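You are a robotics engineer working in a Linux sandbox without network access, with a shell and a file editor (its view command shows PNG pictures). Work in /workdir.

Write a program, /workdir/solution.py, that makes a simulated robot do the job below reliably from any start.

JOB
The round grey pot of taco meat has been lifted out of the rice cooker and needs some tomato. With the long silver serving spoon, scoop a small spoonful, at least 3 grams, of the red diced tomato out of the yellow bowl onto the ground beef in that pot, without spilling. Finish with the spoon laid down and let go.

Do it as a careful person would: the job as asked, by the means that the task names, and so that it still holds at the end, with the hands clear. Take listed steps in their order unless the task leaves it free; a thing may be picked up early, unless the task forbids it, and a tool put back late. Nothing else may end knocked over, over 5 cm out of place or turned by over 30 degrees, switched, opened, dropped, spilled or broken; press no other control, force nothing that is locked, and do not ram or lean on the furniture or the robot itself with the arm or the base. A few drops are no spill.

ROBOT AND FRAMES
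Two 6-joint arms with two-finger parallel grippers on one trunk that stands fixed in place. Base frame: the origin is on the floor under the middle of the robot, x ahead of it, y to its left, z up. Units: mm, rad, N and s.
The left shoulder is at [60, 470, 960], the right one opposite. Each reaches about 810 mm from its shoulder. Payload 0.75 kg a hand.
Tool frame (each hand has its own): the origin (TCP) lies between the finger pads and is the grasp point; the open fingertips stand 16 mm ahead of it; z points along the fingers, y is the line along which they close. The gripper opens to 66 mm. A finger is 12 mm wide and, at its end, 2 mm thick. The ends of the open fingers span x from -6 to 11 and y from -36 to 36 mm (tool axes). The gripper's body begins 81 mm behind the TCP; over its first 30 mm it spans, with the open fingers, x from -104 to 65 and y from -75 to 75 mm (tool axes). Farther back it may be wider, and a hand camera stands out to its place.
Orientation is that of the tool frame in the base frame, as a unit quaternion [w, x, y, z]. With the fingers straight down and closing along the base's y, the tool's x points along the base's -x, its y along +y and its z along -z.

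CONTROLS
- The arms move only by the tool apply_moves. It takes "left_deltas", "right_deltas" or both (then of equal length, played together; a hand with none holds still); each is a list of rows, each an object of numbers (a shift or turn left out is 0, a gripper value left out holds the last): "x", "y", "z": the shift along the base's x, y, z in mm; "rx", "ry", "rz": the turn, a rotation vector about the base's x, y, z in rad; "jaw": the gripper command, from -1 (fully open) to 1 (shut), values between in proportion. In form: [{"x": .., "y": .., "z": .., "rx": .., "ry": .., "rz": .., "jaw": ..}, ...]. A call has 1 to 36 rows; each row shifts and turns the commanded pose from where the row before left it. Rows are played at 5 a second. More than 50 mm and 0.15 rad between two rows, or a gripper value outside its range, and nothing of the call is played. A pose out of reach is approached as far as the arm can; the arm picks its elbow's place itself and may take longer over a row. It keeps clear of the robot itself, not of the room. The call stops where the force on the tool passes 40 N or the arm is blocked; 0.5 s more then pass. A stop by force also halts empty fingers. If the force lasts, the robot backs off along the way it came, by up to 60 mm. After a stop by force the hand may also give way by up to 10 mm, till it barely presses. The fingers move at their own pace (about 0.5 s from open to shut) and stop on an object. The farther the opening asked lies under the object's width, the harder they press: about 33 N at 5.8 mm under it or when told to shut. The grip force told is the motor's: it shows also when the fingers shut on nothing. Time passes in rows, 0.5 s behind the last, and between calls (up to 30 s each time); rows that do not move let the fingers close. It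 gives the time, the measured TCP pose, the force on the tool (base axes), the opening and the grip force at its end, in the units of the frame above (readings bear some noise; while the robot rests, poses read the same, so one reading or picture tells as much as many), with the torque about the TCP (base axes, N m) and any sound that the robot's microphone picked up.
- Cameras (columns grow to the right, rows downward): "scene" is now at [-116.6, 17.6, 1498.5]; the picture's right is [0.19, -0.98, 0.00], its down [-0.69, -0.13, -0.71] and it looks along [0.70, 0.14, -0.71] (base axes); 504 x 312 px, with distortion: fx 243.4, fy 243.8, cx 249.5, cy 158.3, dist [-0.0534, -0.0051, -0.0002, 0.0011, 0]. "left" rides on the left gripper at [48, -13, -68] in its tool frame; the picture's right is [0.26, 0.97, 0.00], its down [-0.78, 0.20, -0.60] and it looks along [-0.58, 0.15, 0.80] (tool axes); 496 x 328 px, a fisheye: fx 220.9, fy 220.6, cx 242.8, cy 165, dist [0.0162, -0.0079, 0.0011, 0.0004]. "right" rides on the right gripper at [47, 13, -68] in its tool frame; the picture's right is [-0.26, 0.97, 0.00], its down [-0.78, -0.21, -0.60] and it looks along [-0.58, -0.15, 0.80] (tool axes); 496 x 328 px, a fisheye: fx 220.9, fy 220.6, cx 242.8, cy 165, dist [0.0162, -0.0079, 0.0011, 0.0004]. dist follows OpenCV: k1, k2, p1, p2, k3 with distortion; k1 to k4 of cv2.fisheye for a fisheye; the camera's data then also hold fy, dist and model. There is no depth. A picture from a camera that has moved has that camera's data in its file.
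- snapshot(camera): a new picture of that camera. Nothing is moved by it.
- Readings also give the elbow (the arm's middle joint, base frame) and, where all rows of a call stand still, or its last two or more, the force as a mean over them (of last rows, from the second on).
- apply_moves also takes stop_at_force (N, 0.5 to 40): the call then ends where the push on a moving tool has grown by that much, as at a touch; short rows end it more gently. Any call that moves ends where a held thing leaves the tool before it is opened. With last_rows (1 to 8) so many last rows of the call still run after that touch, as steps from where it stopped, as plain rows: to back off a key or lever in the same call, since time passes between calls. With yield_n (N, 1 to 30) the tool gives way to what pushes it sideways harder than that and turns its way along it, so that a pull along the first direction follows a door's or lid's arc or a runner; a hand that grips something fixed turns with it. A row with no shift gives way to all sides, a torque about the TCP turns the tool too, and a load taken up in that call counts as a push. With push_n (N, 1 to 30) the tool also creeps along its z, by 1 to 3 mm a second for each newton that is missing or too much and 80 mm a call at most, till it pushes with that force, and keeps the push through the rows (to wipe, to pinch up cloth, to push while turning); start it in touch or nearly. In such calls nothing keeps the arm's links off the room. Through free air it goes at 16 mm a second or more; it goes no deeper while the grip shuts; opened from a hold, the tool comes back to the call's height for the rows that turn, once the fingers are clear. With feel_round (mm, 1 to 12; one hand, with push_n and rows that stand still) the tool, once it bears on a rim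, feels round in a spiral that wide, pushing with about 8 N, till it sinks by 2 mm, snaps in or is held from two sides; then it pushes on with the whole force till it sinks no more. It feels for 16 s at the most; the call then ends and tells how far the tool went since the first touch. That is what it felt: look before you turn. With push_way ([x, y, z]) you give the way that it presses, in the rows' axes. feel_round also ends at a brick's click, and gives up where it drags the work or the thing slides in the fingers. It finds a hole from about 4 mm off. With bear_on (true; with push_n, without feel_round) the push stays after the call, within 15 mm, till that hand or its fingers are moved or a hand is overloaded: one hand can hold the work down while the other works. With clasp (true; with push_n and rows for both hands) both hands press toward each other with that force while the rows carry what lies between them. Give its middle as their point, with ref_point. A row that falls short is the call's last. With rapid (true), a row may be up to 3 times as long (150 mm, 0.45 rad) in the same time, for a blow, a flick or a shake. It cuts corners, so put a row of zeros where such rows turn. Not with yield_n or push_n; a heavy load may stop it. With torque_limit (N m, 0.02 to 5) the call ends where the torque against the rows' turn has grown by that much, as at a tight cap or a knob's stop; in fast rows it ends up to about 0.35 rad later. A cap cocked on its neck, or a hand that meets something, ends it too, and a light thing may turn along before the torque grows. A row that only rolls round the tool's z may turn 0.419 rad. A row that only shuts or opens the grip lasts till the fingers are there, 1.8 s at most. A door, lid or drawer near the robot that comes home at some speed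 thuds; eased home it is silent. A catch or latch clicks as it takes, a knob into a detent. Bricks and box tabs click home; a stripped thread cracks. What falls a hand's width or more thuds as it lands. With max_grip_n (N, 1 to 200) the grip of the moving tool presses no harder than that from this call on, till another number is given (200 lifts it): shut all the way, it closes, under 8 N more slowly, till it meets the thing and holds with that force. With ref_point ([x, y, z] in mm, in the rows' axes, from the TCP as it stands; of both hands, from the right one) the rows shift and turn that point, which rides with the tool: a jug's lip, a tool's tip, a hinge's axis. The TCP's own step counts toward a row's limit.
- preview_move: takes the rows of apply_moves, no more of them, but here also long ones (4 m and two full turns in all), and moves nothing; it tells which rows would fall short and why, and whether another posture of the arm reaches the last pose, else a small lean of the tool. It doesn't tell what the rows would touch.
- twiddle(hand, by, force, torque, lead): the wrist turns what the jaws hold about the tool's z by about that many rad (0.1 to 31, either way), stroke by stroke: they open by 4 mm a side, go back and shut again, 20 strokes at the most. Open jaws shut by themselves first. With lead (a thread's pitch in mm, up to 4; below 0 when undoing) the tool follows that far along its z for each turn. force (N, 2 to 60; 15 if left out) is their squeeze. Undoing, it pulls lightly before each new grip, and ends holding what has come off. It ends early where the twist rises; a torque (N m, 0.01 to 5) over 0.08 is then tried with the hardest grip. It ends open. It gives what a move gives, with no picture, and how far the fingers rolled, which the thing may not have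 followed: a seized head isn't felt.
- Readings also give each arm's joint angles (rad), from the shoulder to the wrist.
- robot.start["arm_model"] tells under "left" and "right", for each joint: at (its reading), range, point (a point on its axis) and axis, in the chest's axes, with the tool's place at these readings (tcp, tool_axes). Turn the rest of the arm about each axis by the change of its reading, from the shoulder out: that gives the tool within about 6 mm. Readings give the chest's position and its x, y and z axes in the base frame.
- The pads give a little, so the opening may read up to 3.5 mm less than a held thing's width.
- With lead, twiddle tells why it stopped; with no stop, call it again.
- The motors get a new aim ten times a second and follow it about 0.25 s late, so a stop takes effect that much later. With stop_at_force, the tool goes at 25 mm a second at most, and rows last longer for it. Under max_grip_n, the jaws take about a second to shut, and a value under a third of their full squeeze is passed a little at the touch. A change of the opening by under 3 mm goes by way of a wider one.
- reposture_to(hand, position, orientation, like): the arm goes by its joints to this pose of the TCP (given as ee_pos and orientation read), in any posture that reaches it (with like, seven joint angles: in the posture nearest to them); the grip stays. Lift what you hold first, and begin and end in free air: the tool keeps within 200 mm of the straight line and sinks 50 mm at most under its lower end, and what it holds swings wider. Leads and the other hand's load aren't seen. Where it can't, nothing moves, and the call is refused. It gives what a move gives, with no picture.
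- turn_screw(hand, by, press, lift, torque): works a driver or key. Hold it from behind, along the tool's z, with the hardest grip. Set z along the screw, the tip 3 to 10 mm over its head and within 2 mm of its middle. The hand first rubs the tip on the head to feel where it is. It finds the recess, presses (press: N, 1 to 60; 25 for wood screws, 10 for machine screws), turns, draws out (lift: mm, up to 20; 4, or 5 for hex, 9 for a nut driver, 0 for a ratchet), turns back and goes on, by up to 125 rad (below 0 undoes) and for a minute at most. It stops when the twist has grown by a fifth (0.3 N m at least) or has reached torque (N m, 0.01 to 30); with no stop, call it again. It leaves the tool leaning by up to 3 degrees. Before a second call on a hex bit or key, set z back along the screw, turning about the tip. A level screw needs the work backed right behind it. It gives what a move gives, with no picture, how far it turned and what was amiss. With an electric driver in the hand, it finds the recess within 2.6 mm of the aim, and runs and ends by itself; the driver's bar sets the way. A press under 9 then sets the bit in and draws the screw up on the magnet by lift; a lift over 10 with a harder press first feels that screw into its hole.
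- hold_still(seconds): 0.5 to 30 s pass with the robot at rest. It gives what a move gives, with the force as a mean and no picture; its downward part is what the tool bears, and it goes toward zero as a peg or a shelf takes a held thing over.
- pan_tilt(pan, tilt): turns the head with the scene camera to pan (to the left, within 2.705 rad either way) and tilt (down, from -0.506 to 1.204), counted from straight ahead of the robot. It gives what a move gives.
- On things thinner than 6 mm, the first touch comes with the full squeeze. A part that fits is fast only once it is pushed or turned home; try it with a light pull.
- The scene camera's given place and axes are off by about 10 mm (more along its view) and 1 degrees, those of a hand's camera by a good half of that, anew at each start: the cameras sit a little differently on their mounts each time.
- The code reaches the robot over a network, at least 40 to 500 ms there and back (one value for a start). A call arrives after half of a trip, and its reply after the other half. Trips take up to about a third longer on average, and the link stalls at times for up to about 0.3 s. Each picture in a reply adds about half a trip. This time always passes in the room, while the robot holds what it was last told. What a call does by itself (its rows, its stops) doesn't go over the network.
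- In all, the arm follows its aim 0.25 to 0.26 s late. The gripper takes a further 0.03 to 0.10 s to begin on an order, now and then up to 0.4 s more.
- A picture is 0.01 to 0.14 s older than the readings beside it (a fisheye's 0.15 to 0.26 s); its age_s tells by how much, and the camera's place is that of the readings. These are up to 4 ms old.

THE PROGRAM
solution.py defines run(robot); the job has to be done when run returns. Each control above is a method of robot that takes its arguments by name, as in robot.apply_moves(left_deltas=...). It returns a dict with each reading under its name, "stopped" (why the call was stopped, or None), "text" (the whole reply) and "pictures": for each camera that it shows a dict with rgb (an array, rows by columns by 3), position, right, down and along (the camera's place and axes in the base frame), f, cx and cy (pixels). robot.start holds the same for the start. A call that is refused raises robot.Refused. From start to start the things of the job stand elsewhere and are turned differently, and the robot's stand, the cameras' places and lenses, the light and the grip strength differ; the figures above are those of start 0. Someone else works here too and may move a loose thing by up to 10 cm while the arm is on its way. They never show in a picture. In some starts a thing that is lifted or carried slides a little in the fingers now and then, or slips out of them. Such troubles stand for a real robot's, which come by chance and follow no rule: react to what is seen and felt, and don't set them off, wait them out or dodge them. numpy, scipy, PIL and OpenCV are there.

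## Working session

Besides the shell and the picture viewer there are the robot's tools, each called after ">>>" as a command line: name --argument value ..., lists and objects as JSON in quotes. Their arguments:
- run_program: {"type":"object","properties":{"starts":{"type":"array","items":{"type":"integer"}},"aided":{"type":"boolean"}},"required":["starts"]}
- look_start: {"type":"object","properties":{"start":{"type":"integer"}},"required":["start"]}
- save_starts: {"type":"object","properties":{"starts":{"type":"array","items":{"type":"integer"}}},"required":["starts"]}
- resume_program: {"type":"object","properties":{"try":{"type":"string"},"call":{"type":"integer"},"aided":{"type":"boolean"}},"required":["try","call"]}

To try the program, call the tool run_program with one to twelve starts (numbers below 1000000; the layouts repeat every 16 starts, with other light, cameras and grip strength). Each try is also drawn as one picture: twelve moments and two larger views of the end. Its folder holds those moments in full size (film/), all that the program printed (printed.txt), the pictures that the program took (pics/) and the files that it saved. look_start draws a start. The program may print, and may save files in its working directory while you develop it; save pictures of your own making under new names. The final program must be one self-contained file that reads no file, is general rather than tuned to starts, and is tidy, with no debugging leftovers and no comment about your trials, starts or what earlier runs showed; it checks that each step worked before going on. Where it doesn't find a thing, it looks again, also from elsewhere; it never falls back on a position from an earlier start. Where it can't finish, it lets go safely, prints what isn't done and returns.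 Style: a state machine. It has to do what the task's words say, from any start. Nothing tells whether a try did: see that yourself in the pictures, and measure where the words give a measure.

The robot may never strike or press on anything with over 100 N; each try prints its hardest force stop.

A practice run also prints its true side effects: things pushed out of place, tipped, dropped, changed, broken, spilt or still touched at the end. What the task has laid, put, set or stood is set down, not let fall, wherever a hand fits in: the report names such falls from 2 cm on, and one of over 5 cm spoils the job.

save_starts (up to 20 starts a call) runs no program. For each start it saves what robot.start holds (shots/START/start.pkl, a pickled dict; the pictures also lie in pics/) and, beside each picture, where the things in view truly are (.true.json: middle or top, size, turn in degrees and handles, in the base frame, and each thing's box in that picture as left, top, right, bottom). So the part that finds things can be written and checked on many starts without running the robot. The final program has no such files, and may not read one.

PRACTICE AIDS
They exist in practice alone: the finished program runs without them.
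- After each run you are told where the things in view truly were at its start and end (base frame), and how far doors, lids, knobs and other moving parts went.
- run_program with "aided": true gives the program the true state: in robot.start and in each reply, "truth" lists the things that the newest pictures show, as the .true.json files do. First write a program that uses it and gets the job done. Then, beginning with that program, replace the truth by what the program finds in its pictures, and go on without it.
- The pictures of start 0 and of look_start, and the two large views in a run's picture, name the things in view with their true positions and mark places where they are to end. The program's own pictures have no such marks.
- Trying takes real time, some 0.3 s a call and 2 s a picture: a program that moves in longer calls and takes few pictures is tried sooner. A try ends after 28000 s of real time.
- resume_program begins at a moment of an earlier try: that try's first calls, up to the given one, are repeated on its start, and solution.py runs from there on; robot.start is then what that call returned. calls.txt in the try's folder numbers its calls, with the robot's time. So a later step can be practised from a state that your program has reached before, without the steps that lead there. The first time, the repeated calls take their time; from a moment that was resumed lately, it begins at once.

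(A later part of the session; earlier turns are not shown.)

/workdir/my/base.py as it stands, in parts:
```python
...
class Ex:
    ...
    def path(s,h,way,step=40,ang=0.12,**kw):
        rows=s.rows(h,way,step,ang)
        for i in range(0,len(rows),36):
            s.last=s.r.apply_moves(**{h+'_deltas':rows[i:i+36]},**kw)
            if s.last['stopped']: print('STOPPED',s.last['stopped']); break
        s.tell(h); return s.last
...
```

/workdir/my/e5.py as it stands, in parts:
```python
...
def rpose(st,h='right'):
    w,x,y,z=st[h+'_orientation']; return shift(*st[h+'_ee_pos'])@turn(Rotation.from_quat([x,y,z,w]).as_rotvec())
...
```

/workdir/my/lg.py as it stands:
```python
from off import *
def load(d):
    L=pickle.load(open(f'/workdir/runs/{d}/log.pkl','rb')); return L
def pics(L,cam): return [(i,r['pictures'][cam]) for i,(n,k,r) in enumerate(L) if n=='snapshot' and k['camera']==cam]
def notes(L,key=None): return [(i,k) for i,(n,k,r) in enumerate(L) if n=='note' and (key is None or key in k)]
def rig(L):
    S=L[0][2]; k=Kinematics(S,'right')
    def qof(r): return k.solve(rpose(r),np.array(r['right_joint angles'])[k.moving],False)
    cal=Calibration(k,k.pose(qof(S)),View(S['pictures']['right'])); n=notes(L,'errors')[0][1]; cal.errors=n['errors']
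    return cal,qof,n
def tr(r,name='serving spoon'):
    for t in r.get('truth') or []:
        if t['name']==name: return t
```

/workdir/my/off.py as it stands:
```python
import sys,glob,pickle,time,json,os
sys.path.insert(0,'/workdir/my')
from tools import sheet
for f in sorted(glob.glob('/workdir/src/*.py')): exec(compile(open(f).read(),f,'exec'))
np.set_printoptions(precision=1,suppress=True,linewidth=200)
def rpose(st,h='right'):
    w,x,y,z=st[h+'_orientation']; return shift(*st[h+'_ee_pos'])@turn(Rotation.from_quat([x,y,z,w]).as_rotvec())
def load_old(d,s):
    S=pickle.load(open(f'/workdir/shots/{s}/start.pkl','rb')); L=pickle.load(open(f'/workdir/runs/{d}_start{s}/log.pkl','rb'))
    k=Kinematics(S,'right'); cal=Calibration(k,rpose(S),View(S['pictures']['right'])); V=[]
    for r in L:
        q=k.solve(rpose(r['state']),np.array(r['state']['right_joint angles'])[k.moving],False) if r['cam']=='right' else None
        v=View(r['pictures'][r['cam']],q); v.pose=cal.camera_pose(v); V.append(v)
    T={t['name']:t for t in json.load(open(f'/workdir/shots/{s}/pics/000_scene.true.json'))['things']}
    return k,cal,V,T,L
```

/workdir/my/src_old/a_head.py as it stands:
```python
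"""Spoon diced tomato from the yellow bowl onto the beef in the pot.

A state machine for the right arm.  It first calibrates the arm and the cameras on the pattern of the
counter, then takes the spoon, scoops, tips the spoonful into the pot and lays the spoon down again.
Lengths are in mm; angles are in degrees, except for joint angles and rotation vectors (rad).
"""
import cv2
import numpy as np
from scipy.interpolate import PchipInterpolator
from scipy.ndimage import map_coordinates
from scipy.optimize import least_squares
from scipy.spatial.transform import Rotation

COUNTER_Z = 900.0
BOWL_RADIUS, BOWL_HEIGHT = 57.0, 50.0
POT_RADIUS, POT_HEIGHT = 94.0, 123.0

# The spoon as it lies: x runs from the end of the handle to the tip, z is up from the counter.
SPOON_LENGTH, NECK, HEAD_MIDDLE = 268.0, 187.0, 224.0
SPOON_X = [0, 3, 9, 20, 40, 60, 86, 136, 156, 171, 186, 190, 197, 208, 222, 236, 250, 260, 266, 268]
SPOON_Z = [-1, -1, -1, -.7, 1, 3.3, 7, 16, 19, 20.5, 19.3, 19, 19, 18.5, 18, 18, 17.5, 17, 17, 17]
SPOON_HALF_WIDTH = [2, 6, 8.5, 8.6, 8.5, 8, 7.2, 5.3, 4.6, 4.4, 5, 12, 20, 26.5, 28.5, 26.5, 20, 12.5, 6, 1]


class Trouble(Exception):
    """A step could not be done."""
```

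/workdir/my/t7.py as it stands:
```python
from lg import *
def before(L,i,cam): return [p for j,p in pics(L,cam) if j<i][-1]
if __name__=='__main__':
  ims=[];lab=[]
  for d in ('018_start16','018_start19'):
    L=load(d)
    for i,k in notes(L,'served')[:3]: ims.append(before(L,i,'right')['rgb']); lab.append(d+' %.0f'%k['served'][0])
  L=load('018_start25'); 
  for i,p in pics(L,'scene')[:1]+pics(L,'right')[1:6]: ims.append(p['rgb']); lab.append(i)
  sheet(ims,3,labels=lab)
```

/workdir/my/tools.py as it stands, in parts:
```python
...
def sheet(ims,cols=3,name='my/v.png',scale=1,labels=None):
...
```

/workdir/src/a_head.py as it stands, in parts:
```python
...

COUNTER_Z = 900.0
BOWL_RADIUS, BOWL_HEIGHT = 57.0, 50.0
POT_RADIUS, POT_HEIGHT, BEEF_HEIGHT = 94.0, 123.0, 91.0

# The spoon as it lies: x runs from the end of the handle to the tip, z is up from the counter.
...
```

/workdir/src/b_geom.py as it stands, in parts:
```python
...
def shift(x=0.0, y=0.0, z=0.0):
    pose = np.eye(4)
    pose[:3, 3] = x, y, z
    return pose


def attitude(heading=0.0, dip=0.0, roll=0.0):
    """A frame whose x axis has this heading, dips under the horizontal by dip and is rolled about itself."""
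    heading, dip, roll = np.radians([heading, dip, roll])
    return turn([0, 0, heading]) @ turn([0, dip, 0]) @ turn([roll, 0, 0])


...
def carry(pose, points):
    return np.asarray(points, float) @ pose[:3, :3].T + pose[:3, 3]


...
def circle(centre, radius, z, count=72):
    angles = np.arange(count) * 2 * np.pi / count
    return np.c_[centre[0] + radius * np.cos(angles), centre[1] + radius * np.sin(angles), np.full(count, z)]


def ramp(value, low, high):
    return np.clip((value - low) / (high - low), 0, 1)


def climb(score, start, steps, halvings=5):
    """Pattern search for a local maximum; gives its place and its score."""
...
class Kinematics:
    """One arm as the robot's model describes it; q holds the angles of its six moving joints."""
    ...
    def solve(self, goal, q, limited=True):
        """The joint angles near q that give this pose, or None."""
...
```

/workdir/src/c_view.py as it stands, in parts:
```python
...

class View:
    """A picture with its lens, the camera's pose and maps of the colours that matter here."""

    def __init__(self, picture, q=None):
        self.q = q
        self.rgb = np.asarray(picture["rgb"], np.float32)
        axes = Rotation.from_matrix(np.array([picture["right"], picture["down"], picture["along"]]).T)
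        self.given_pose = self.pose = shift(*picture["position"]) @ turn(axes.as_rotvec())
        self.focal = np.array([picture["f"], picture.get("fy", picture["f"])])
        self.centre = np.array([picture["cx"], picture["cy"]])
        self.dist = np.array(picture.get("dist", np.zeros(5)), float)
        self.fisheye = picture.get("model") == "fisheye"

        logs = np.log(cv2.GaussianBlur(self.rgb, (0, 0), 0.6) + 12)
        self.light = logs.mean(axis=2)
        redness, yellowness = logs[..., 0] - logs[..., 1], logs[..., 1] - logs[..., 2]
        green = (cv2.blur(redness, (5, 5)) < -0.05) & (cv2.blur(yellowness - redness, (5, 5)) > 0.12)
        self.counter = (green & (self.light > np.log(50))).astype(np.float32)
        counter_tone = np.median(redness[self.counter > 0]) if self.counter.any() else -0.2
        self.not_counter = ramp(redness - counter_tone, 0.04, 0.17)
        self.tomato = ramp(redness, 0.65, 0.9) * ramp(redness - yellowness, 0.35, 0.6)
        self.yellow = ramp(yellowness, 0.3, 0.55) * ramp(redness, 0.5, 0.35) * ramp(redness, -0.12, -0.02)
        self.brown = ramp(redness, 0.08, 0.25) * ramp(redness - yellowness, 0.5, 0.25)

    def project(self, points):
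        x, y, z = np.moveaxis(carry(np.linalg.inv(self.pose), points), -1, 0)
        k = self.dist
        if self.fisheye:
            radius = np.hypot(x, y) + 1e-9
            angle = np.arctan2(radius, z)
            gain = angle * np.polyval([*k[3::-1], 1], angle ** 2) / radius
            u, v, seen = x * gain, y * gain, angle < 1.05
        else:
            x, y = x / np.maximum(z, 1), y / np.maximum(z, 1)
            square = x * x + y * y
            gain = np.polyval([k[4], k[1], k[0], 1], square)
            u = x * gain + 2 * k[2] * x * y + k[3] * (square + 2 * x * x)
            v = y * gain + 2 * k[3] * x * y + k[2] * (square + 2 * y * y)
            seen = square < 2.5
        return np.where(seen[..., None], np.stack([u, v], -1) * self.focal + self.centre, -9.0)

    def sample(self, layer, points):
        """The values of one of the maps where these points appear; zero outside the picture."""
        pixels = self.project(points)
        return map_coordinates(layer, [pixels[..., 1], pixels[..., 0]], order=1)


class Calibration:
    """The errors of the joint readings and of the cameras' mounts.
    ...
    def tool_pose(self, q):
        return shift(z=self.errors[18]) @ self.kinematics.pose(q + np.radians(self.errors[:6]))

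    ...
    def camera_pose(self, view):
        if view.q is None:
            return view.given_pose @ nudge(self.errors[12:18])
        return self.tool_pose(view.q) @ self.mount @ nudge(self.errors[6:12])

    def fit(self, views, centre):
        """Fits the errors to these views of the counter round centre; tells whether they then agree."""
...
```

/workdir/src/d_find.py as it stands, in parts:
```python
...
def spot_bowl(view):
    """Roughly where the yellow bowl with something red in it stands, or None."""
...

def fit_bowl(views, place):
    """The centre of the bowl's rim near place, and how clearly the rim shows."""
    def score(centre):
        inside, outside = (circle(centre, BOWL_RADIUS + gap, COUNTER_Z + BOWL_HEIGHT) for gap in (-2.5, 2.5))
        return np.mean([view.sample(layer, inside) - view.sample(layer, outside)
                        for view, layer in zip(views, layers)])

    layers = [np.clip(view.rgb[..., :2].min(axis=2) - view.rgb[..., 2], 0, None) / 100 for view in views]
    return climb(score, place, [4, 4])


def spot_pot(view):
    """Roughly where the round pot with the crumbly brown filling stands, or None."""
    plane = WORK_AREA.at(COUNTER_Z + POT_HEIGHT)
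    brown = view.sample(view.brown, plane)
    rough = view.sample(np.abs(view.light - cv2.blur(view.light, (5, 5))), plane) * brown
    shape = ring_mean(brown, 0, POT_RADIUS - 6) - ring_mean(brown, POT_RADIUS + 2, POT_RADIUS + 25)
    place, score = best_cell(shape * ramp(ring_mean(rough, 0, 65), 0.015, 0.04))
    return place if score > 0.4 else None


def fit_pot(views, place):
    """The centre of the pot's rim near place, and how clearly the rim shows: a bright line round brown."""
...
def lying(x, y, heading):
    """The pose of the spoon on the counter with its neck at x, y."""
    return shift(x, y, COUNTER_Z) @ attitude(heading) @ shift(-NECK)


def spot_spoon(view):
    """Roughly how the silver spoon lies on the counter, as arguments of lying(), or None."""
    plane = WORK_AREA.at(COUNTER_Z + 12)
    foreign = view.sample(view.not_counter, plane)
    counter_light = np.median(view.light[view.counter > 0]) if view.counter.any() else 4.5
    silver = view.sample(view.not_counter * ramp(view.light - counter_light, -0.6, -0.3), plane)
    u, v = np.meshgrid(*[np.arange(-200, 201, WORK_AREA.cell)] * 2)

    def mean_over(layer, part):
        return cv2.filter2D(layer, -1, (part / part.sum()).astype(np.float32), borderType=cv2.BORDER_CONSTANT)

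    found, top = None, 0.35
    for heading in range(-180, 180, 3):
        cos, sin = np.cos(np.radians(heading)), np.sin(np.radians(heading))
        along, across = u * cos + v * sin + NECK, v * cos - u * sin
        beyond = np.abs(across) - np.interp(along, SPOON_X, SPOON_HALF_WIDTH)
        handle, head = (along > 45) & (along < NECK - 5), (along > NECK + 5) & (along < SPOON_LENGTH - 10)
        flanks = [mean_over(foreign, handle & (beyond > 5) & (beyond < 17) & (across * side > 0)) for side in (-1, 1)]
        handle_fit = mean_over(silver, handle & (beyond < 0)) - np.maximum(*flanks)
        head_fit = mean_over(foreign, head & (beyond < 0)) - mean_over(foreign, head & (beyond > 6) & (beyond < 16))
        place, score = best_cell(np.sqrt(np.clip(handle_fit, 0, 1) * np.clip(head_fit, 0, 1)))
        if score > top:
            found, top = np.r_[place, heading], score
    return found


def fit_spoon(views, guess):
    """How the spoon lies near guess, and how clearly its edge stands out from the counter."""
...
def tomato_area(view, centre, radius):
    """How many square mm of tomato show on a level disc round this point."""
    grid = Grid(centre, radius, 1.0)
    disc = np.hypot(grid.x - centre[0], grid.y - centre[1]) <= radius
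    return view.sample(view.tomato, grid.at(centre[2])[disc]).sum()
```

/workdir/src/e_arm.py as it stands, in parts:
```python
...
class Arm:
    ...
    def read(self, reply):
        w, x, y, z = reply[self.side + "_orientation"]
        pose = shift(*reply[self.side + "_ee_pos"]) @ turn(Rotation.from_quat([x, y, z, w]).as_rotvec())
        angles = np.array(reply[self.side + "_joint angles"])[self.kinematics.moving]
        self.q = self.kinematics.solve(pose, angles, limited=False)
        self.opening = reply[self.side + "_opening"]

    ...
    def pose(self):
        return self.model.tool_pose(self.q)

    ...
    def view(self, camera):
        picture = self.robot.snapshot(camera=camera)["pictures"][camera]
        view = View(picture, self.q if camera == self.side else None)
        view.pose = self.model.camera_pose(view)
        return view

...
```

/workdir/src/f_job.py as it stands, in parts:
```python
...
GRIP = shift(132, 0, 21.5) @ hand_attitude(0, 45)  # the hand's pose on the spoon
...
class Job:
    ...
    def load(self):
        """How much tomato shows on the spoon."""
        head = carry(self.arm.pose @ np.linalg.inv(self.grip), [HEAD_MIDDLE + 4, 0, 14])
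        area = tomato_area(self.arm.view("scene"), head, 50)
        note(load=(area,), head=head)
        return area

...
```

>>> save_starts --starts '[120,121,122,123,124,125,126,127,128,129,130,131,132,133,134,135,136,137,138,25]'

```text
shots/120: start.pkl, pics/000_scene.true.json, pics/000_right.true.json, pics/000_left.true.json
shots/121: start.pkl, pics/000_scene.true.json, pics/000_right.true.json, pics/000_left.true.json
shots/122: start.pkl, pics/000_scene.true.json, pics/000_right.true.json, pics/000_left.true.json
shots/123: start.pkl, pics/000_scene.true.json, pics/000_right.true.json, pics/000_left.true.json
shots/124: start.pkl, pics/000_scene.true.json, pics/000_right.true.json, pics/000_left.true.json
shots/125: start.pkl, pics/000_scene.true.json, pics/000_right.true.json, pics/000_left.true.json
shots/126: start.pkl, pics/000_scene.true.json, pics/000_right.true.json, pics/000_left.true.json
shots/127: start.pkl, pics/000_scene.true.json, pics/000_right.true.json, pics/000_left.true.json
shots/128: start.pkl, pics/000_scene.true.json, pics/000_right.true.json, pics/000_left.true.json
shots/129: start.pkl, pics/000_scene.true.json, pics/000_right.true.json, pics/000_left.true.json
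shots/130: start.pkl, pics/000_scene.true.json, pics/000_right.true.json, pics/000_left.true.json
shots/131: start.pkl, pics/000_scene.true.json, pics/000_right.true.json, pics/000_left.true.json
shots/132: start.pkl, pics/000_scene.true.json, pics/000_right.true.json, pics/000_left.true.json
shots/133: start.pkl, pics/000_scene.true.json, pics/000_right.true.json, pics/000_left.true.json
shots/134: start.pkl, pics/000_scene.true.json, pics/000_right.true.json, pics/000_left.true.json
shots/135: start.pkl, pics/000_scene.true.json, pics/000_right.true.json, pics/000_left.true.json
shots/136: start.pkl, pics/000_scene.true.json, pics/000_right.true.json, pics/000_left.true.json
shots/137: start.pkl, pics/000_scene.true.json, pics/000_right.true.json, pics/000_left.true.json
shots/138: start.pkl, pics/000_scene.true.json, pics/000_right.true.json, pics/000_left.true.json
shots/25: start.pkl, pics/000_scene.true.json, pics/000_right.true.json, pics/000_left.true.json
```

```bash
cd /workdir/my && cat > t9.py <<'EOF'
from t7 import *
ims=[];lab=[]
for d,sel in (('015_start6',None),('016_start8',[-16,-14,-8,-1]),('016_start11',[-14,-1])):
    L=load(d); P=pics(L,'right')[7:]
    if sel: P=[P[i] for i in sel]
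    for i,p in P[:6]:
        t=tr(L[i][2]); ims.append(p['rgb']); lab.append(f"{d} {i} {t and t['tilt']} {t and t['foot_top_z']}")
sheet(ims,3,labels=lab)
for d in ('016_start8','016_start11','015_start6'):
  L=load(d); cal,qof,n=rig(L); print(d); last=None
  for i,(nm,k,r) in enumerate(L):
    t=tr(r)
    if nm=='apply_moves' and t and 3<r['right_opening']<12:
        P=cal.tool_pose(qof(r)); o=(round(r['right_opening']),np.array(t['centre'])-P[:3,3],np.array(t['handles'][0])-P[:3,3],np.array(t['foot_top_z'])-P[2,3])
        if last is None or np.abs(np.r_[o[1],o[3]]-last).max()>2.5: print(i,round(r['time_s']),*o,t['tilt']); last=np.r_[o[1],o[3]]
EOF
python t9.py
```

```text
016_start8
33 46 8 [-1.2 -0.4 -9.5] [-38.2  -0.4 -10.5] [-21.5   2.5] 0
50 75 8 [-4.3  0.2 -9.5] [-41.3   0.2  -7.5] [-29.5  10.5] 4
71 108 8 [-6.9  0.2 -9.3] [-43.9   0.2  -5.3] [-39.3  19.7] 8
74 112 8 [ -9.6   0.4 -10. ] [-46.6  -0.6  -3. ] [-46.  27.] 11
78 117 8 [ -8.9   0.2 -11.1] [-45.9   0.2  -8.1] [-33.1  10.9] 5
89 129 8 [-31.8  -0.8 -10.7] [-68.8  -1.8 -11.7] [-23.7   3.3] 2
100 149 8 [-28.4  -0.7 -10.5] [-65.4  -0.7 -10.5] [-22.5   2.5] 2
109 163 8 [-25.4  -0.5  -9.9] [-62.4  -0.5  -8.9] [-25.9   6.1] 2
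115 173 7 [-22.9  -0.2  -9.7] [-59.9  -0.2  -8.7] [-28.7   9.3] 3
016_start11
39 50 9 [11.  -1.2 -9.6] [-26.   -1.2 -10.6] [-21.6   2.4] 1
95 133 6 [-19.6  -1.9  -9.2] [-56.6  -1.9  -9.2] [-23.2   4.8] 6
140 204 6 [-19.3  -1.6  -8.7] [-57.3  -0.6  -8.7] [-23.7   7.3] 9
015_start6
33 40 9 [  2.1   1.8 -10.9] [-35.9   1.8 -11.9] [-22.9   1.1] 1
34 42 9 [  1.8   2.1 -19. ] [-35.2   3.1 -12. ] [-57.  19.] 12
37 45 9 [  0.5   1.6 -19.3] [-35.5   1.6  -8.3] [-68.3  29.7] 17
38 47 9 [ -0.7   1.7 -18.9] [-36.7   1.7  -7.9] [-70.9  33.1] 18
39 49 9 [  0.4   2.3 -20.3] [-37.6   2.3 -18.3] [-38.3  -2.3] 3
40 50 9 [  0.9   2.  -20.1] [-37.1   2.  -21.1] [-32.1  -8.1] 1
52 62 10 [  9.1   1.8 -10.2] [-27.9   1.8 -11.2] [-22.2   1.8] 1
75 88 9 [  2.3   2.4 -11.3] [-34.7   2.4 -12.3] [-25.3   2.7] 4
80 95 9 [ -0.8   1.6 -12.1] [-37.8   2.6  -9.1] [-35.1  10.9] 6
82 98 9 [ -0.1   1.6 -12.5] [-37.1   1.6 -10.5] [-31.5   7.5] 5
83 99 9 [  0.4   1.8 -11.8] [-37.6   1.8 -11.8] [-24.8   1.2] 4
93 110 8 [ -2.7   2.1 -12.3] [-40.7   2.1 -13.3] [-25.3   0.7] 2
97 115 8 [ -4.6   1.5 -12.6] [-42.6   1.5 -11.6] [-31.6   6.4] 5
99 119 8 [ -8.8   2.2 -13. ] [-45.8   2.2  -8. ] [-43.  17.] 8
100 120 8 [ -9.    1.9 -13.1] [-46.    1.9 -11.1] [-35.1   8.9] 6
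101 122 8 [ -8.2   2.3 -13.5] [-45.2   2.3 -14.5] [-28.5   0.5] 4
117 137 6 [-18.1   2.7  -9.5] [-56.1   1.7  -9.5] [-22.5   4.5] 5
118 140 6 [-19.5   0.7  -0. ] [-53.5  -1.3  14. ] [-63.  63.] 23
121 142 6 [-18.3   0.6   3.3] [-51.3  -0.4  20.3] [-71.7  77.3] 29
123 146 6 [-18.4   1.1  -1.1] [-54.4  -0.9   9.9] [-54.1  50.9] 18
124 148 6 [-19.3   1.4  -2. ] [-55.3   0.4   9. ] [-52.  48.] 17
135 160 9 [  0.9   1.8 -13.3] [-36.1  -1.2 -14.3] [-26.3  -0.3] 1
139 166 9 [ -0.9   1.9 -14.3] [-37.9  -1.1 -12.3] [-33.3   4.7] 4
143 172 9 [  0.3   1.5 -13.5] [-37.7   1.5 -13.5] [-27.5  -0.5] 3
```

View /workdir/my/v.png

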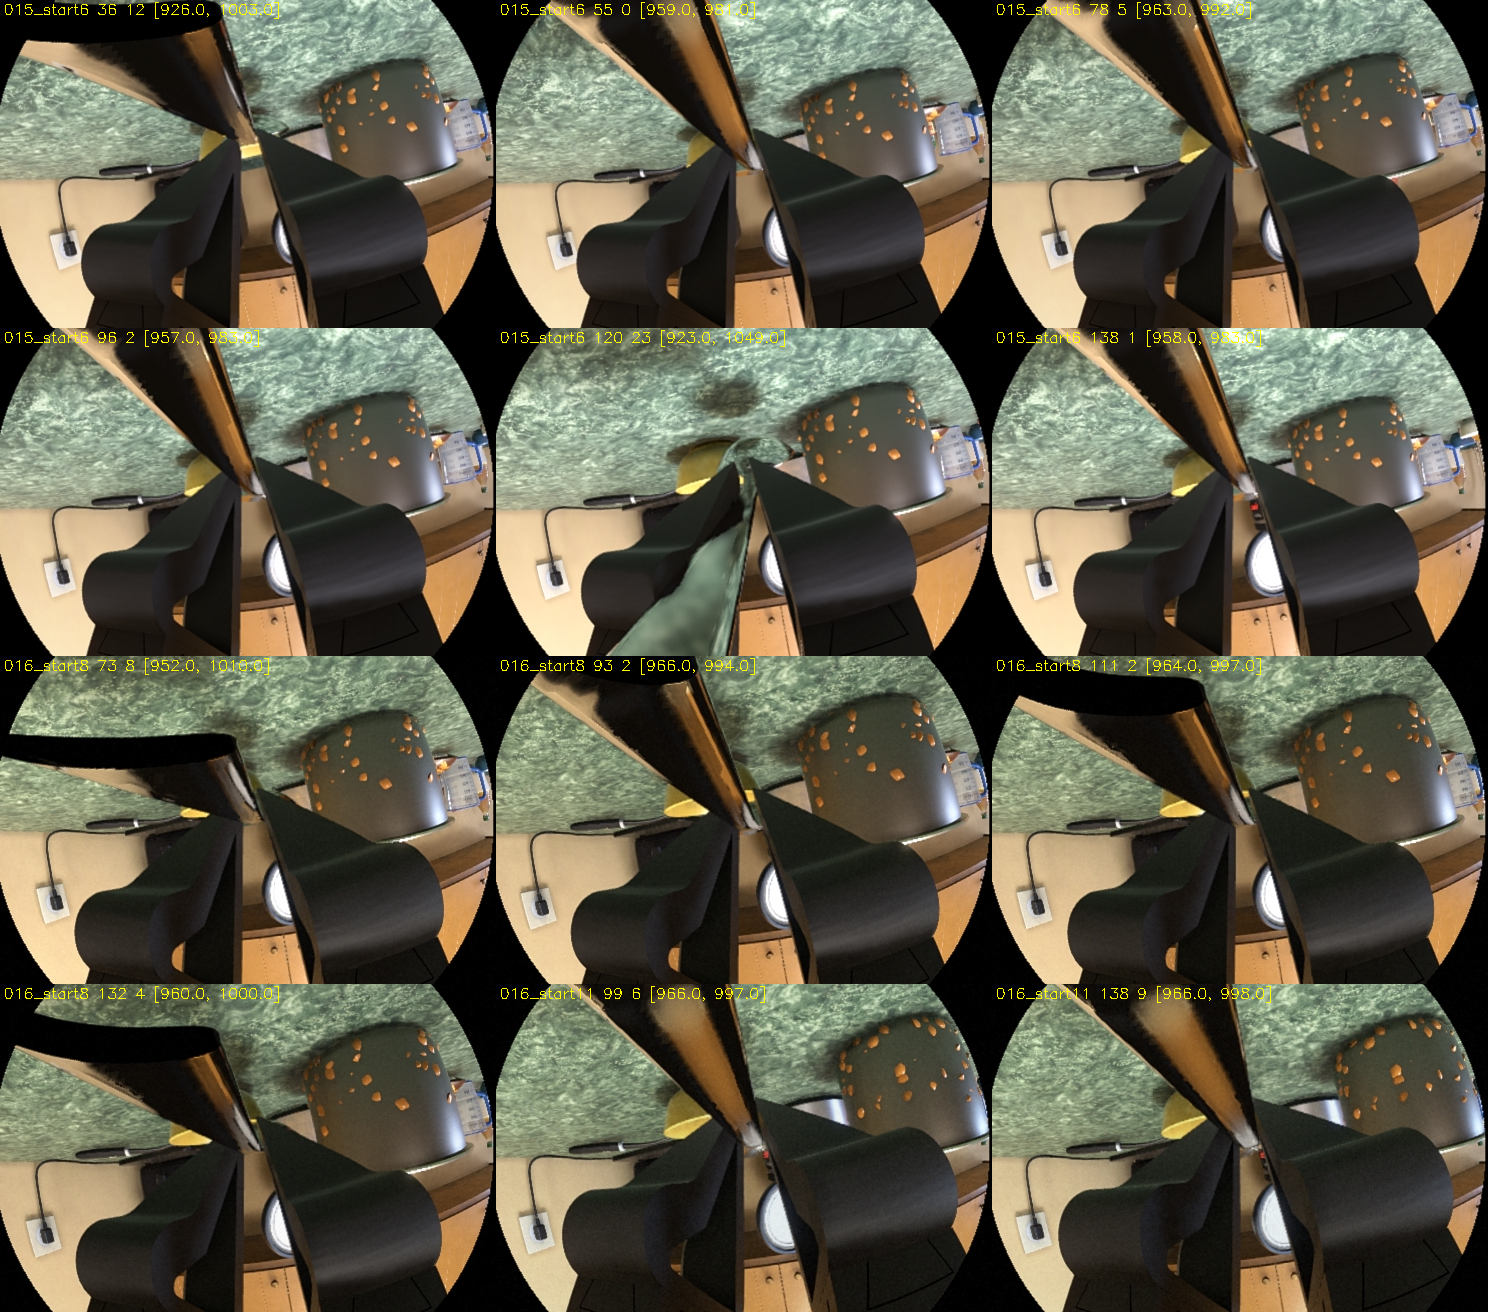

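```bash
cd /workdir/my && cat > t10.py <<'EOF'
from t7 import *
for d in sorted(glob.glob('/workdir/runs/01[3-9]*')):
    try: L=load(os.path.basename(d))
    except Exception: continue
    g=[r['right_grip_force'] for n,k,r in L if 'right_grip_force' in r and 5<r['right_opening']<12]
    print(os.path.basename(d),np.round(np.median(g),1) if g else None,end='; ')
print()
L=load('018_start19'); cal,qof,n=rig(L); last=None
for i,(nm,k,r) in enumerate(L):
    t=tr(r)
    if nm=='note' and 'errors' in k: cal.errors=k['errors']
    if nm in('apply_moves','hold_still') and t and 3<r['right_opening']<12:
        P=cal.tool_pose(qof(r)); g=P@np.linalg.inv(GRIP); G=np.linalg.inv(g); c,h=carry(G,t['centre']),carry(G,t['handles'][0])
        pit=np.degrees(np.arctan2(h[2]-c[2]+1,c[0]-h[0]))
        print(f"{i}:{r['time_s']:.0f}s z{P[2,3]-900:.0f} th{-np.degrees(np.arcsin(g[2,0])):.0f} p{pit:.0f} x{c[0]:.0f} o{r['right_opening']}",end=' | ')
EOF
python t10.py
```

```text
013_start0 None; 013_start3 None; 013_start7 None; 014_start1 33.0; 014_start3 30.2; 014_start6 33.1; 015_start10 32.9; 015_start3 29.9; 015_start6 33.0; 015_start8 32.9; 016_start11 33.0; 016_start3 30.0; 016_start6 33.0; 016_start8 33.0; 017_start1 32.9; 017_start10 32.9; 018_start16 33.0; 018_start19 21.0; 018_start25 None; 
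102:148s z20 th-0 p0 x141 o9.0 | 103:152s z111 th0 p-0 x140 o9.0 | 104:153s z112 th0 p1 x141 o9.0 | 108:158s z158 th6 p0 x123 o9.0 | 113:161s z159 th6 p-0 x123 o9.0 | 116:167s z165 th61 p2 x133 o9.0 | 117:169s z145 th60 p-1 x133 o9.0 | 118:177s z72 th23 p-3 x126 o9.2 | 119:179s z64 th12 p-3 x124 o9.0 | 120:182s z110 th9 p2 x123 o9.2 | 121:184s z110 th9 p2 x123 o9.2 | 124:186s z120 th-5 p20 x121 o8.8 | 128:189s z162 th4 p20 x122 o8.8 | 131:198s z145 th50 p12 x131 o8.8 | 132:205s z121 th11 p12 x124 o8.8 | 133:207s z121 th11 p12 x124 o8.8 | 137:209s z161 th-6 p13 x121 o8.8 | 142:212s z162 th-6 p13 x121 o8.8 | 145:218s z165 th57 p14 x129 o8.8 | 146:220s z147 th56 p14 x129 o8.8 | 147:228s z72 th11 p9 x123 o9.0 | 148:230s z64 th-0 p13 x121 o8.8 | 149:233s z109 th-4 p19 x121 o8.8 | 150:234s z110 th-4 p17 x121 o8.8 | 153:237s z118 th-15 p18 x121 o8.8 | 156:239s z118 th-15 p20 x121 o8.8 | 162:242s z175 th-12 p18 x125 o8.8 | 163:248s z164 th-12 p18 x126 o8.8 | 168:258s z184 th28 p21 x129 o8.8 | 169:260s z205 th30 p20 x130 o8.8 | 170:265s z185 th-6 p22 x125 o8.8 | 173:270s z93 th-6 p21 x138 o8.8 | 174:272s z39 th-6 p18 x138 o8.8 | 175:274s z29 th-5 p10 x138 o8.8 | 176:275s z22 th-5 p5 x139 o8.8 | 224:338s z21 th0 p-0 x141 o9.0 | 225:342s z110 th0 p1 x142 o9.0 | 226:343s z111 th0 p-0 x141 o9.0 | 230:348s z161 th6 p0 x122 o9.0 | 235:351s z161 th6 p1 x121 o9.0 | 238:357s z167 th61 p1 x132 o9.0 | 239:359s z146 th60 p2 x132 o9.0 | 240:367s z73 th25 p-4 x124 o9.0 | 241:370s z64 th12 p-3 x123 o9.0 | 242:372s z110 th8 p-2 x122 o9.0 | 243:374s z111 th8 p-2 x122 o9.0 | 246:376s z117 th-0 p-1 x122 o9.0 | 250:379s z167 th7 p4 x122 o8.8 | 254:381s z164 th8 p6 x122 o8.8 | 257:389s z145 th52 p7 x131 o8.8 | 258:396s z121 th15 p8 x123 o8.8 | 259:398s z120 th15 p8 x122 o8.8 | 263:400s z164 th-3 p9 x120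 o8.8 | 268:403s z165 th-3 p9 x120 o8.8 | 271:409s z167 th58 p13 x127 o8.8 | 272:411s z147 th56 p12 x128 o8.8 | 273:420s z70 th12 p7 x121 o8.8 | 274:422s z64 th1 p10 x121 o8.8 | 275:424s z109 th-3 p19 x119 o8.8 | 276:426s z110 th-4 p20 x119 o8.8 | 279:429s z117 th-15 p19 x120 o8.8 | 283:431s z165 th-6 p20 x120 o8.8 | 287:433s z164 th-7 p19 x120 o8.8 | 290:442s z146 th46 p20 x126 o8.8 | 291:450s z121 th1 p21 x120 o8.8 | 292:451s z120 th1 p21 x121 o8.8 | 296:453s z161 th-6 p20 x119 o8.8 | 301:456s z162 th-6 p20 x119 o8.8 | 304:462s z167 th58 p21 x127 o8.8 | 305:464s z145 th56 p13 x128 o8.8 | 306:465s z145 th57 p11 x128 o8.8 | 307:466s z148 th56 p11 x128 o8.8 | 308:474s z77 th12 p10 x121 o8.8 | 309:477s z69 th0 p17 x120 o8.8 | 310:480s z109 th-4 p19 x119 o8.8 | 311:481s z110 th-3 p19 x119 o8.8 | 314:484s z117 th-15 p19 x119 o8.8 | 317:485s z117 th-15 p20 x119 o8.8 | 323:489s z175 th-12 p19 x123 o8.8 | 324:495s z163 th-11 p19 x124 o8.8 | 329:504s z185 th28 p21 x127 o8.8 | 330:507s z206 th29 p20 x128 o8.8 | 331:512s z185 th-6 p20 x123 o8.8 | 334:517s z98 th-6 p21 x136 o8.8 | 335:519s z37 th-5 p16 x136 o8.8 | 336:520s z30 th-5 p10 x137 o8.8 | 337:522s z22 th-5 p5 x137 o8.8 | 385:589s z20 th-0 p0 x139 o9.2 | 386:593s z113 th-0 p8 x140 o9.0 | 387:594s z114 th-0 p9 x140 o9.0 | 391:600s z155 th-3 p17 x120 o9.0 | 396:602s z155 th-3 p20 x119 o9.0 | 400:604s z166 th-3 p20 x120 o9.0 | 405:606s z167 th-3 p20 x120 o9.0 | 408:613s z165 th58 p22 x127 o9.0 | 409:615s z147 th56 p12 x128 o9.2 | 410:623s z72 th14 p7 x122 o9.2 | 411:626s z64 th3 p6 x122 o9.2 | 412:628s z110 th-1 p17 x120 o9.0 | 413:630s z112 th-1 p21 x119 o9.0 | 416:632s z117 th-12 p20 x121 o9.0 | 420:634s z167 th-4 p20 x121 o9.0 | 424:636s z164 th-4 p21 x121 o9.0 | 427:645s z145 th46 p20 x126 o9.0 | 428:652s z119 th4 p21 x121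 o9.0 | 429:654s z119 th4 p20 x121 o9.0 | 433:656s z163 th-3 p20 x119 o9.0 | 438:659s z164 th-4 p20 x119 o9.0 | 441:665s z167 th58 p21 x127 o8.8 | 442:667s z148 th57 p11 x128 o9.0 | 443:675s z71 th14 p5 x121 o9.0 | 444:678s z64 th3 p4 x122 o9.0 | 445:680s z111 th-1 p7 x120 o9.0 | 446:682s z112 th-0 p6 x121 o9.0 | 449:684s z117 th-9 p15 x120 o9.0 | 453:687s z166 th-0 p20 x120 o9.0 | 457:689s z165 th0 p22 x121 o9.0 | 460:697s z147 th48 p16 x127 o8.8 | 461:705s z120 th7 p16 x121 o8.8 | 462:710s z95 th-4 p20 x137 o9.0 | 463:712s z38 th-4 p15 x137 o8.8 | 464:714s z31 th-4 p10 x138 o9.0 | 465:715s z22 th-4 p5 x138 o9.0 | 
```

```bash
cd /workdir/my
cat > t11.py <<'EOF'
from off import *
np.set_printoptions(precision=2)
ST=list(range(16))+[25]+list(range(100,139))
def shot(s): return pickle.load(open(f'/workdir/shots/{s}/start.pkl','rb'))
if __name__=='__main__':
  S=shot(100); print([k for k in S], S['text'][:300])
  for cam in ('scene','right','left'):
    A=[]
    for s in ST:
        v=View(shot(s)['pictures'][cam]); logs=np.log(cv2.GaussianBlur(v.rgb,(0,0),0.6)+12)
        r,y=cv2.blur(logs[...,0]-logs[...,1],(5,5)),cv2.blur(logs[...,1]-logs[...,2],(5,5)); ok=v.light>np.log(50)
        g=y*0.4-r; t=np.percentile(g[ok],90); m=ok&(g>t-0.08)
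        A.append([np.median(r[m]),np.median(y[m]),np.median(v.light[m]),m.mean(),np.percentile(r[m],95)-np.median(r[m]),v.counter.mean()])
    A=np.array(A); print(cam); print(np.percentile(A,[0,5,25,50,75,95,100],axis=0)); print([ST[i] for i in A[:,0].argsort()[[0,1,-2,-1]]],[ST[i] for i in A[:,1].argsort()[[0,1,-2,-1]]],[ST[i] for i in A[:,2].argsort()[[0,1,-2,-1]]],A[16])
    if cam!='left': sheet([shot(ST[i])['pictures'][cam]['rgb'] for c in range(3) for i in A[:,c].argsort()[[0,-1]]],3,'my/v.png' if cam=='scene' else 'my/v2.png')
  cv2.imwrite('v.png',np.vstack([cv2.imread('v.png'),np.pad(cv2.imread('v2.png'),((0,0),(0,24),(0,0)))]))
EOF
python t11.py
```

```text
['stopped', 'text', 'time_s', 'left_ee_pos', 'left_orientation', 'left_wrist_force', 'left_moment', 'left_opening', 'left_grip_force', 'left_joint angles', 'left_elbow', 'right_ee_pos', 'right_orientation', 'right_wrist_force', 'right_moment', 'right_opening', 'right_grip_force', 'right_joint angles', 'right_elbow', 'chest position', 'chest axes', 'head pan, tilt', 'pictures', 'arm_model'] time_s: 0.0
left_ee_pos: [282.1, 68.7, 1127.8]
left_orientation: [-0.003, 0.0, 1.0, 0.006]
left_wrist_force: [0.1, 0.0, -0.7]
left_moment: [-0.03, -0.02, 0.02]
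left_opening: 66.0
left_grip_force: 0.0
left_joint angles: [1.065, 0.476, 0.0, 0.651, 0.002, 2.028, 1.063]
left_elbow: [151.9, 303.1, 1199.1
scene
[[-0.2   0.08  4.59  0.14  0.04  0.11]
 [-0.18  0.11  4.74  0.15  0.05  0.14]
 [-0.15  0.15  4.81  0.19  0.05  0.18]
 [-0.13  0.18  4.87  0.21  0.06  0.2 ]
 [-0.1   0.21  4.95  0.23  0.06  0.22]
 [-0.08  0.24  5.06  0.29  0.07  0.27]
 [-0.05  0.26  5.2   0.34  0.11  0.34]]
[132, 9, 126, 108] [9, 105, 1, 0] [129, 3, 124, 103] [-0.12  0.2   4.8   0.14  0.06  0.13]
right
[[-0.19  0.07  4.68  0.2   0.04  0.  ]
 [-0.16  0.11  4.76  0.23  0.04  0.18]
 [-0.14  0.16  4.83  0.25  0.04  0.24]
 [-0.11  0.19  4.89  0.3   0.05  0.28]
 [-0.09  0.22  4.98  0.37  0.06  0.34]
 [-0.06  0.25  5.05  0.39  0.06  0.4 ]
 [ 0.06  0.32  5.14  0.41  0.07  0.42]]
[105, 123, 1, 25] [121, 105, 1, 25] [7, 5, 127, 105] [0.06 0.32 4.89 0.22 0.07 0.  ]
left
[[-0.19  0.08  4.57  0.21  0.04  0.08]
 [-0.17  0.09  4.81  0.23  0.04  0.2 ]
 [-0.14  0.15  4.9   0.25  0.05  0.25]
 [-0.12  0.17  4.97  0.31  0.05  0.29]
 [-0.09  0.19  5.05  0.37  0.06  0.35]
 [-0.07  0.21  5.15  0.45  0.06  0.41]
 [-0.04  0.24  5.34  0.46  0.07  0.45]]
[121, 105, 132, 100] [9, 6, 132, 0] [12, 104, 116, 102] [-0.08  0.21  4.95  0.25  0.06  0.21]
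```

View /workdir/my/v.png

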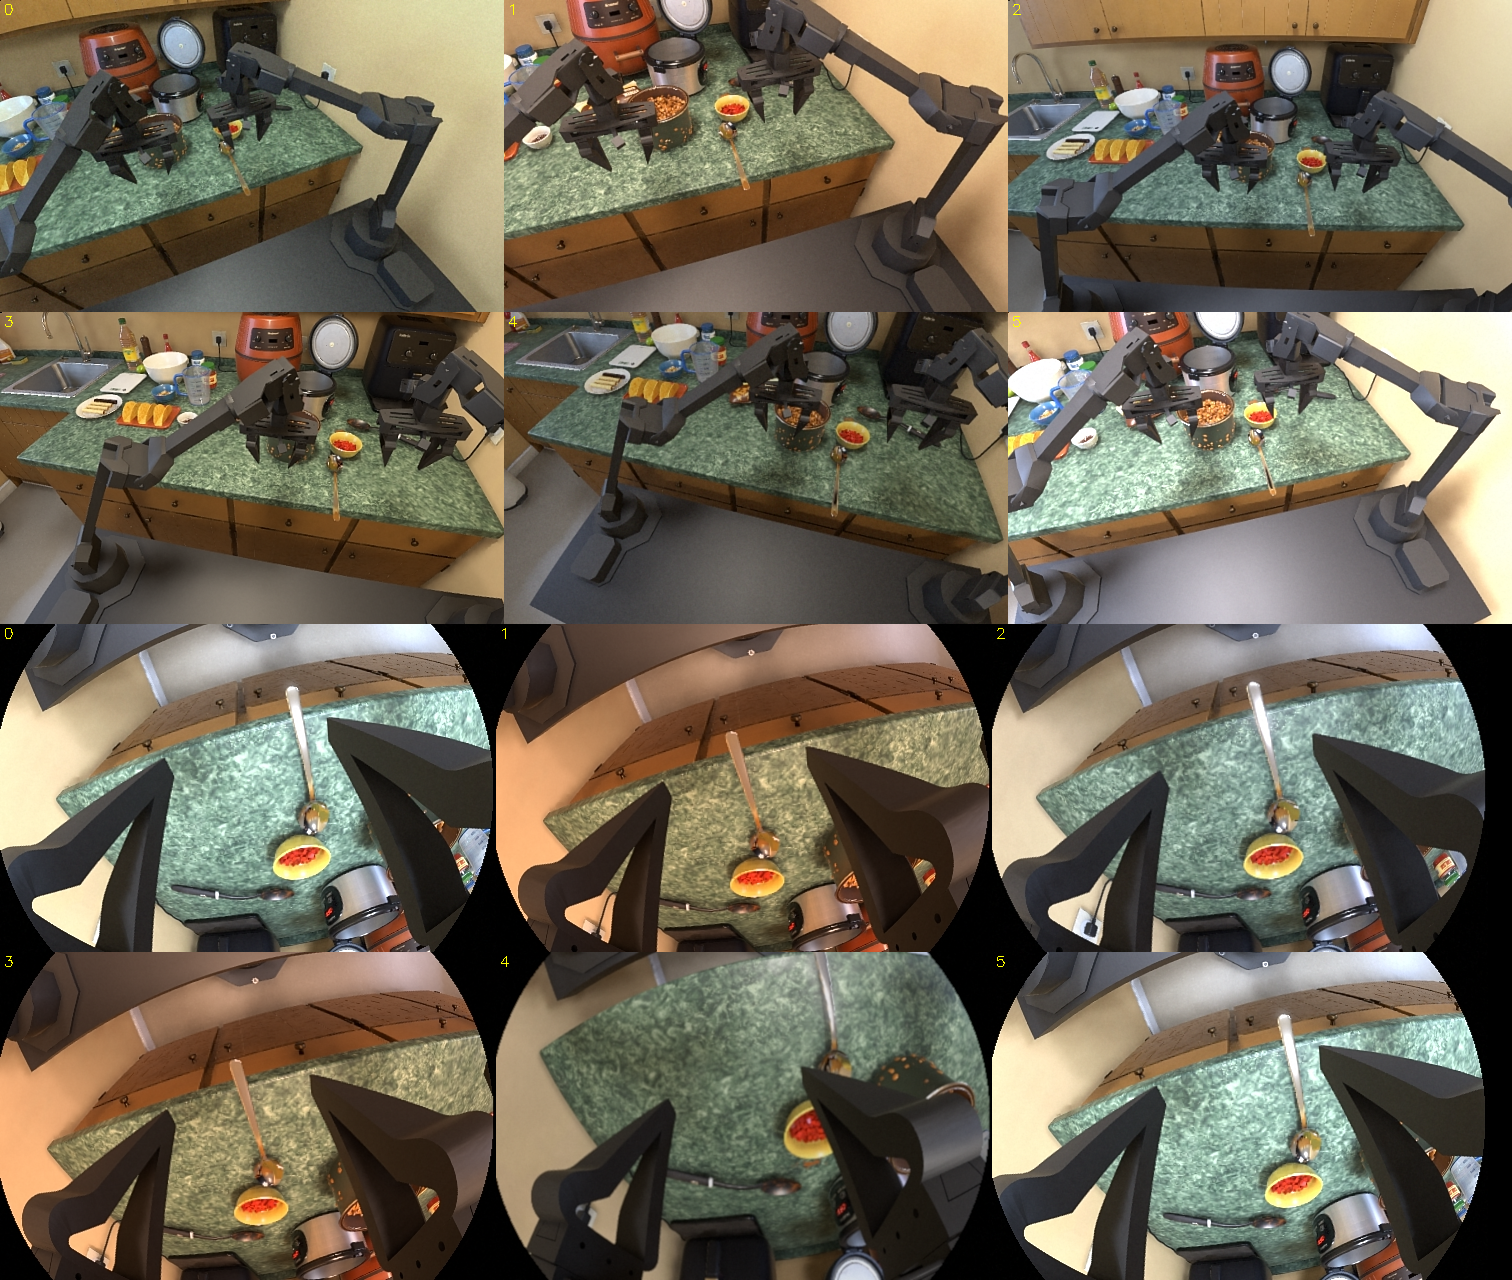

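```bash
cd /workdir && python - <<'EOF'
s=open('/workdir/src/c_view.py').read()
a=s.index('        logs = np.log(cv2.GaussianBlur(self.rgb'); b=s.index('    def project(self')
s=s[:a]+'''        logs = np.log(cv2.GaussianBlur(self.rgb, (0, 0), 0.6) + 12)
        self.light = logs.mean(axis=2)
        redness, yellowness = logs[..., 0] - logs[..., 1], logs[..., 1] - logs[..., 2]
        green = (cv2.blur(redness, (5, 5)) < -0.03) & (cv2.blur(yellowness - redness, (5, 5)) > 0.12)
        self.counter = (green & (self.light > np.log(50))).astype(np.float32)
        self.not_counter = ramp(redness, -0.08, 0.05)
        self.tomato = ramp(redness, 0.45, 0.6) * ramp(redness - yellowness, 0.3, 0.5)
        self.yellow = ramp(yellowness, 0.3, 0.55) * ramp(redness, 0.5, 0.35) * ramp(redness, -0.12, -0.02)
        self.brown = ramp(redness, 0.08, 0.25) * ramp(redness - yellowness, 0.5, 0.25)

'''+s[b:]
s=s.replace('self.rgb = np.asarray(picture["rgb"], np.float32)','self.rgb = balanced(np.asarray(picture["rgb"], np.float32))')
s=s.replace('''class View:
''','''def balanced(rgb):
    """The picture without its colour cast: the counter, which is the greenest surface, gets its known colour."""
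    smooth = cv2.blur(rgb, (7, 7))
    colours = smooth[smooth.mean(axis=2) > 40]
    greenness = np.log(colours + 12) @ [-1, 1.4, -0.4]
    counter = np.median(colours[greenness > np.percentile(greenness, 92) - 0.08], axis=0)
    return rgb * np.float32(COUNTER_COLOUR / counter)


class View:
''')
open('/workdir/src/c_view.py','w').write(s)
s=open('/workdir/src/a_head.py').read()
s=s.replace('COUNTER_Z = 900.0\n','COUNTER_Z, COUNTER_COLOUR = 900.0, (116, 133, 109)\n').replace('BOWL_RADIUS, BOWL_HEIGHT = 57.0, 50.0\n','BOWL_RADIUS, BOWL_HEIGHT = 57.0, 50.0\nBOWL_PROFILE = [(BOWL_RADIUS, BOWL_HEIGHT), (53, 35), (49, 22), (43, 11), (33, 3)]  # outer radius, height\n')
open('/workdir/src/a_head.py','w').write(s)
s=open('/workdir/src/d_find.py').read()
a=s.index('def fit_bowl'); b=s.index('def spot_pot')
open('/workdir/my/oldbowl.py','w').write(s[a:b].replace('def fit_bowl','def fit_bowl_old'))
s=s[:a]+'''def bowl_outline(view, centre, gap):
    """Points, at the height of the rim, that this view sees on the bowl's outline set outward by gap."""
    eye, (radius, height) = view.pose[:3, 3], np.transpose(BOWL_PROFILE)
    scale = (eye[2] - COUNTER_Z - BOWL_HEIGHT) / (eye[2] - COUNTER_Z - height)
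    rings = np.array([circle(eye[:2] + (centre - eye[:2]) * k, r * k + gap, COUNTER_Z + BOWL_HEIGHT)
                      for r, k in zip(radius, scale)])
    outermost = (rings * circle((0, 0), 1, 0)).sum(axis=2).argmax(axis=0)
    return rings[outermost, np.arange(len(outermost))]


def fit_bowl(views, place):
    """The bowl's centre near place, and how clearly its outline shows."""
    def score(centre):
        return np.mean([view.sample(layer, bowl_outline(view, centre, -2.5))
                        - view.sample(layer, bowl_outline(view, centre, 2.5)) for view, layer in zip(views, layers)])

    layers = [ramp(view.rgb[..., 0] - view.rgb[..., 2], 10, 100) for view in views]
    return climb(score, place, [4, 4])


'''+s[b:]
s=s.replace('''    counter_light = np.median(view.light[view.counter > 0]) if view.counter.any() else 4.5
    silver = view.sample(view.not_counter * ramp(view.light - counter_light, -0.6, -0.3), plane)
''','''    silver = view.sample(view.not_counter * ramp(view.light, 4.27, 4.57), plane)
''')
open('/workdir/src/d_find.py','w').write(s)
EOF
cd my && cat > t12.py <<'EOF'
from t7 import *
from multiprocessing import Pool
exec(open('oldbowl.py').read())
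def views(L,mod=None):
    S=L[0][2]; k=Kinematics(S,'right')
    def qof(r): return k.solve(rpose(r),np.array(r['right_joint angles'])[k.moving],False)
    cal=Calibration(k,k.pose(qof(S)),View(S['pictures']['right'])); V=[]; sc=None
    for n,kw,r in L[1:]:
        if 'right_joint angles' in r and n!='snapshot': q=qof(r)
        if n=='snapshot':
            p=r['pictures'][kw['camera']]
            if mod: p=dict(p,rgb=mod(p['rgb'],kw['camera']))
            if kw['camera']=='scene' and sc is None: sc=View(p)
            if kw['camera']=='right': v=View(p,q); v.pose=cal.camera_pose(v); V.append(v)
            if len(V)==7: break
    return cal,sc,V
def truths(L):
    T={}
    for n,k,r in L[:30][::-1]:
        for t in r.get('truth') or []: T[t['name']]=t
    return T
def one(d):
    L=load(d); cal,sc,V=views(L); T=truths(L); s=spot_spoon(sc); mid=carry(lying(*s),[134,0,0])
    ok=cal.fit([sc]+V,mid); b0=spot_bowl(sc); b,c=fit_bowl(V[2:-1],b0); s,cs=fit_spoon(V[2:],spot_spoon(sc))
    D=lying(*s)@np.linalg.inv(shift(*T['serving spoon']['centre'][:2],900)@attitude(T['serving spoon']['yaw'])@shift(-134))
    tb=carry(D,T['tomato bowl']['centre'])[:2]; p=fit_pot([sc],spot_pot(sc))[0]
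    return f"{d} {ok} bowl {b-tb} {c:.2f} old {fit_bowl_old(V[2:-1],b0)[0]-tb} scene {fit_bowl([sc],b0)[0]-b} old {fit_bowl_old([sc],b0)[0]-b} spoon {cs:.2f} pot {p-carry(D,T['inner pot']['centre'])[:2]} red {tomato_area(sc,[*p,996],70):.0f}"
RUNS=[os.path.basename(d) for d in sorted(glob.glob('/workdir/runs/0*')) if os.path.basename(d)>='008' and os.path.exists(d+'/log.pkl')]
U=list({d.split('_')[1]:d for d in RUNS}.values())
if __name__=='__main__':
    print(os.cpu_count())
    with Pool(4) as P: print(*P.map(one,U),sep='\n')
EOF
time OMP_NUM_THREADS=1 python t12.py
```

```text
2
013_start0 True bowl [-2.2 -1.6] 0.49 old [-4.2 -1.8] scene [ 6.5 -0.8] old [ 4.2 -1.2] spoon 0.44 pot [-3.9 -0.9] red 0
016_start3 True bowl [ 0.1 -0.6] 0.50 old [-3.4 -0.8] scene [ 1.2 -1.5] old [-7.8  1. ] spoon 0.52 pot [-6.4  0.4] red 0
010_start5 True bowl [ 0.4 -2.4] 0.51 old [-2.9 -2.6] scene [ 4.2 -0.5] old [-7.5  2.8] spoon 0.46 pot [-1.   2.1] red 0
013_start7 True bowl [ 0.3 -1. ] 0.47 old [-3.7 -1. ] scene [ 1.2 -1.8] old [-6.   1.5] spoon 0.49 pot [-4.4 -0.6] red 0
017_start1 True bowl [-2.2 -2.6] 0.45 old [-4.7 -3.1] scene [ 3.8 -1. ] old [-8.8  2.2] spoon 0.40 pot [-4.3 -2. ] red 0
016_start6 True bowl [-1.5 -0.7] 0.49 old [-3.  -0.9] scene [ 2.  -0.8] old [-5.8  2. ] spoon 0.46 pot [-4.2 -0.4] red 0
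017_start10 True bowl [-0.2 -1.6] 0.49 old [-3.5 -2.1] scene [ 3.2 -2. ] old [-11.5   3. ] spoon 0.43 pot [-2.4 -1.7] red 0
016_start8 True bowl [-1.4 -1.3] 0.53 old [-3.7 -1.8] scene [ 2.  -0.5] old [-7.   1.5] spoon 0.49 pot [-4.6  0.9] red 0
016_start11 True bowl [-1.3 -3.2] 0.55 old [-2.8 -3.4] scene [ 6.2 -1.8] old [-10.    2.8] spoon 0.39 pot [-1.2 -4. ] red 0
018_start16 True bowl [-2.2 -2.6] 0.45 old [-4.5 -2.6] scene [4.8 0.5] old [-4.   1.8] spoon 0.42 pot [-2.7  0.7] red 0
018_start19 True bowl [-1.7 -1.8] 0.41 old [-7.5 -1.3] scene [ 1.8 -0.2] old [-11.5   3. ] spoon 0.49 pot [-4.8 -0.4] red 0
018_start25 True bowl [-3.2 -2.9] 0.44 old [-7.  -2.9] scene [ 6.8 -0.5] old [-7.2  1.8] spoon 0.37 pot [-3.8 -3.6] red 0
real	0m36.963s
user	1m9.802s
sys	0m2.663s
```

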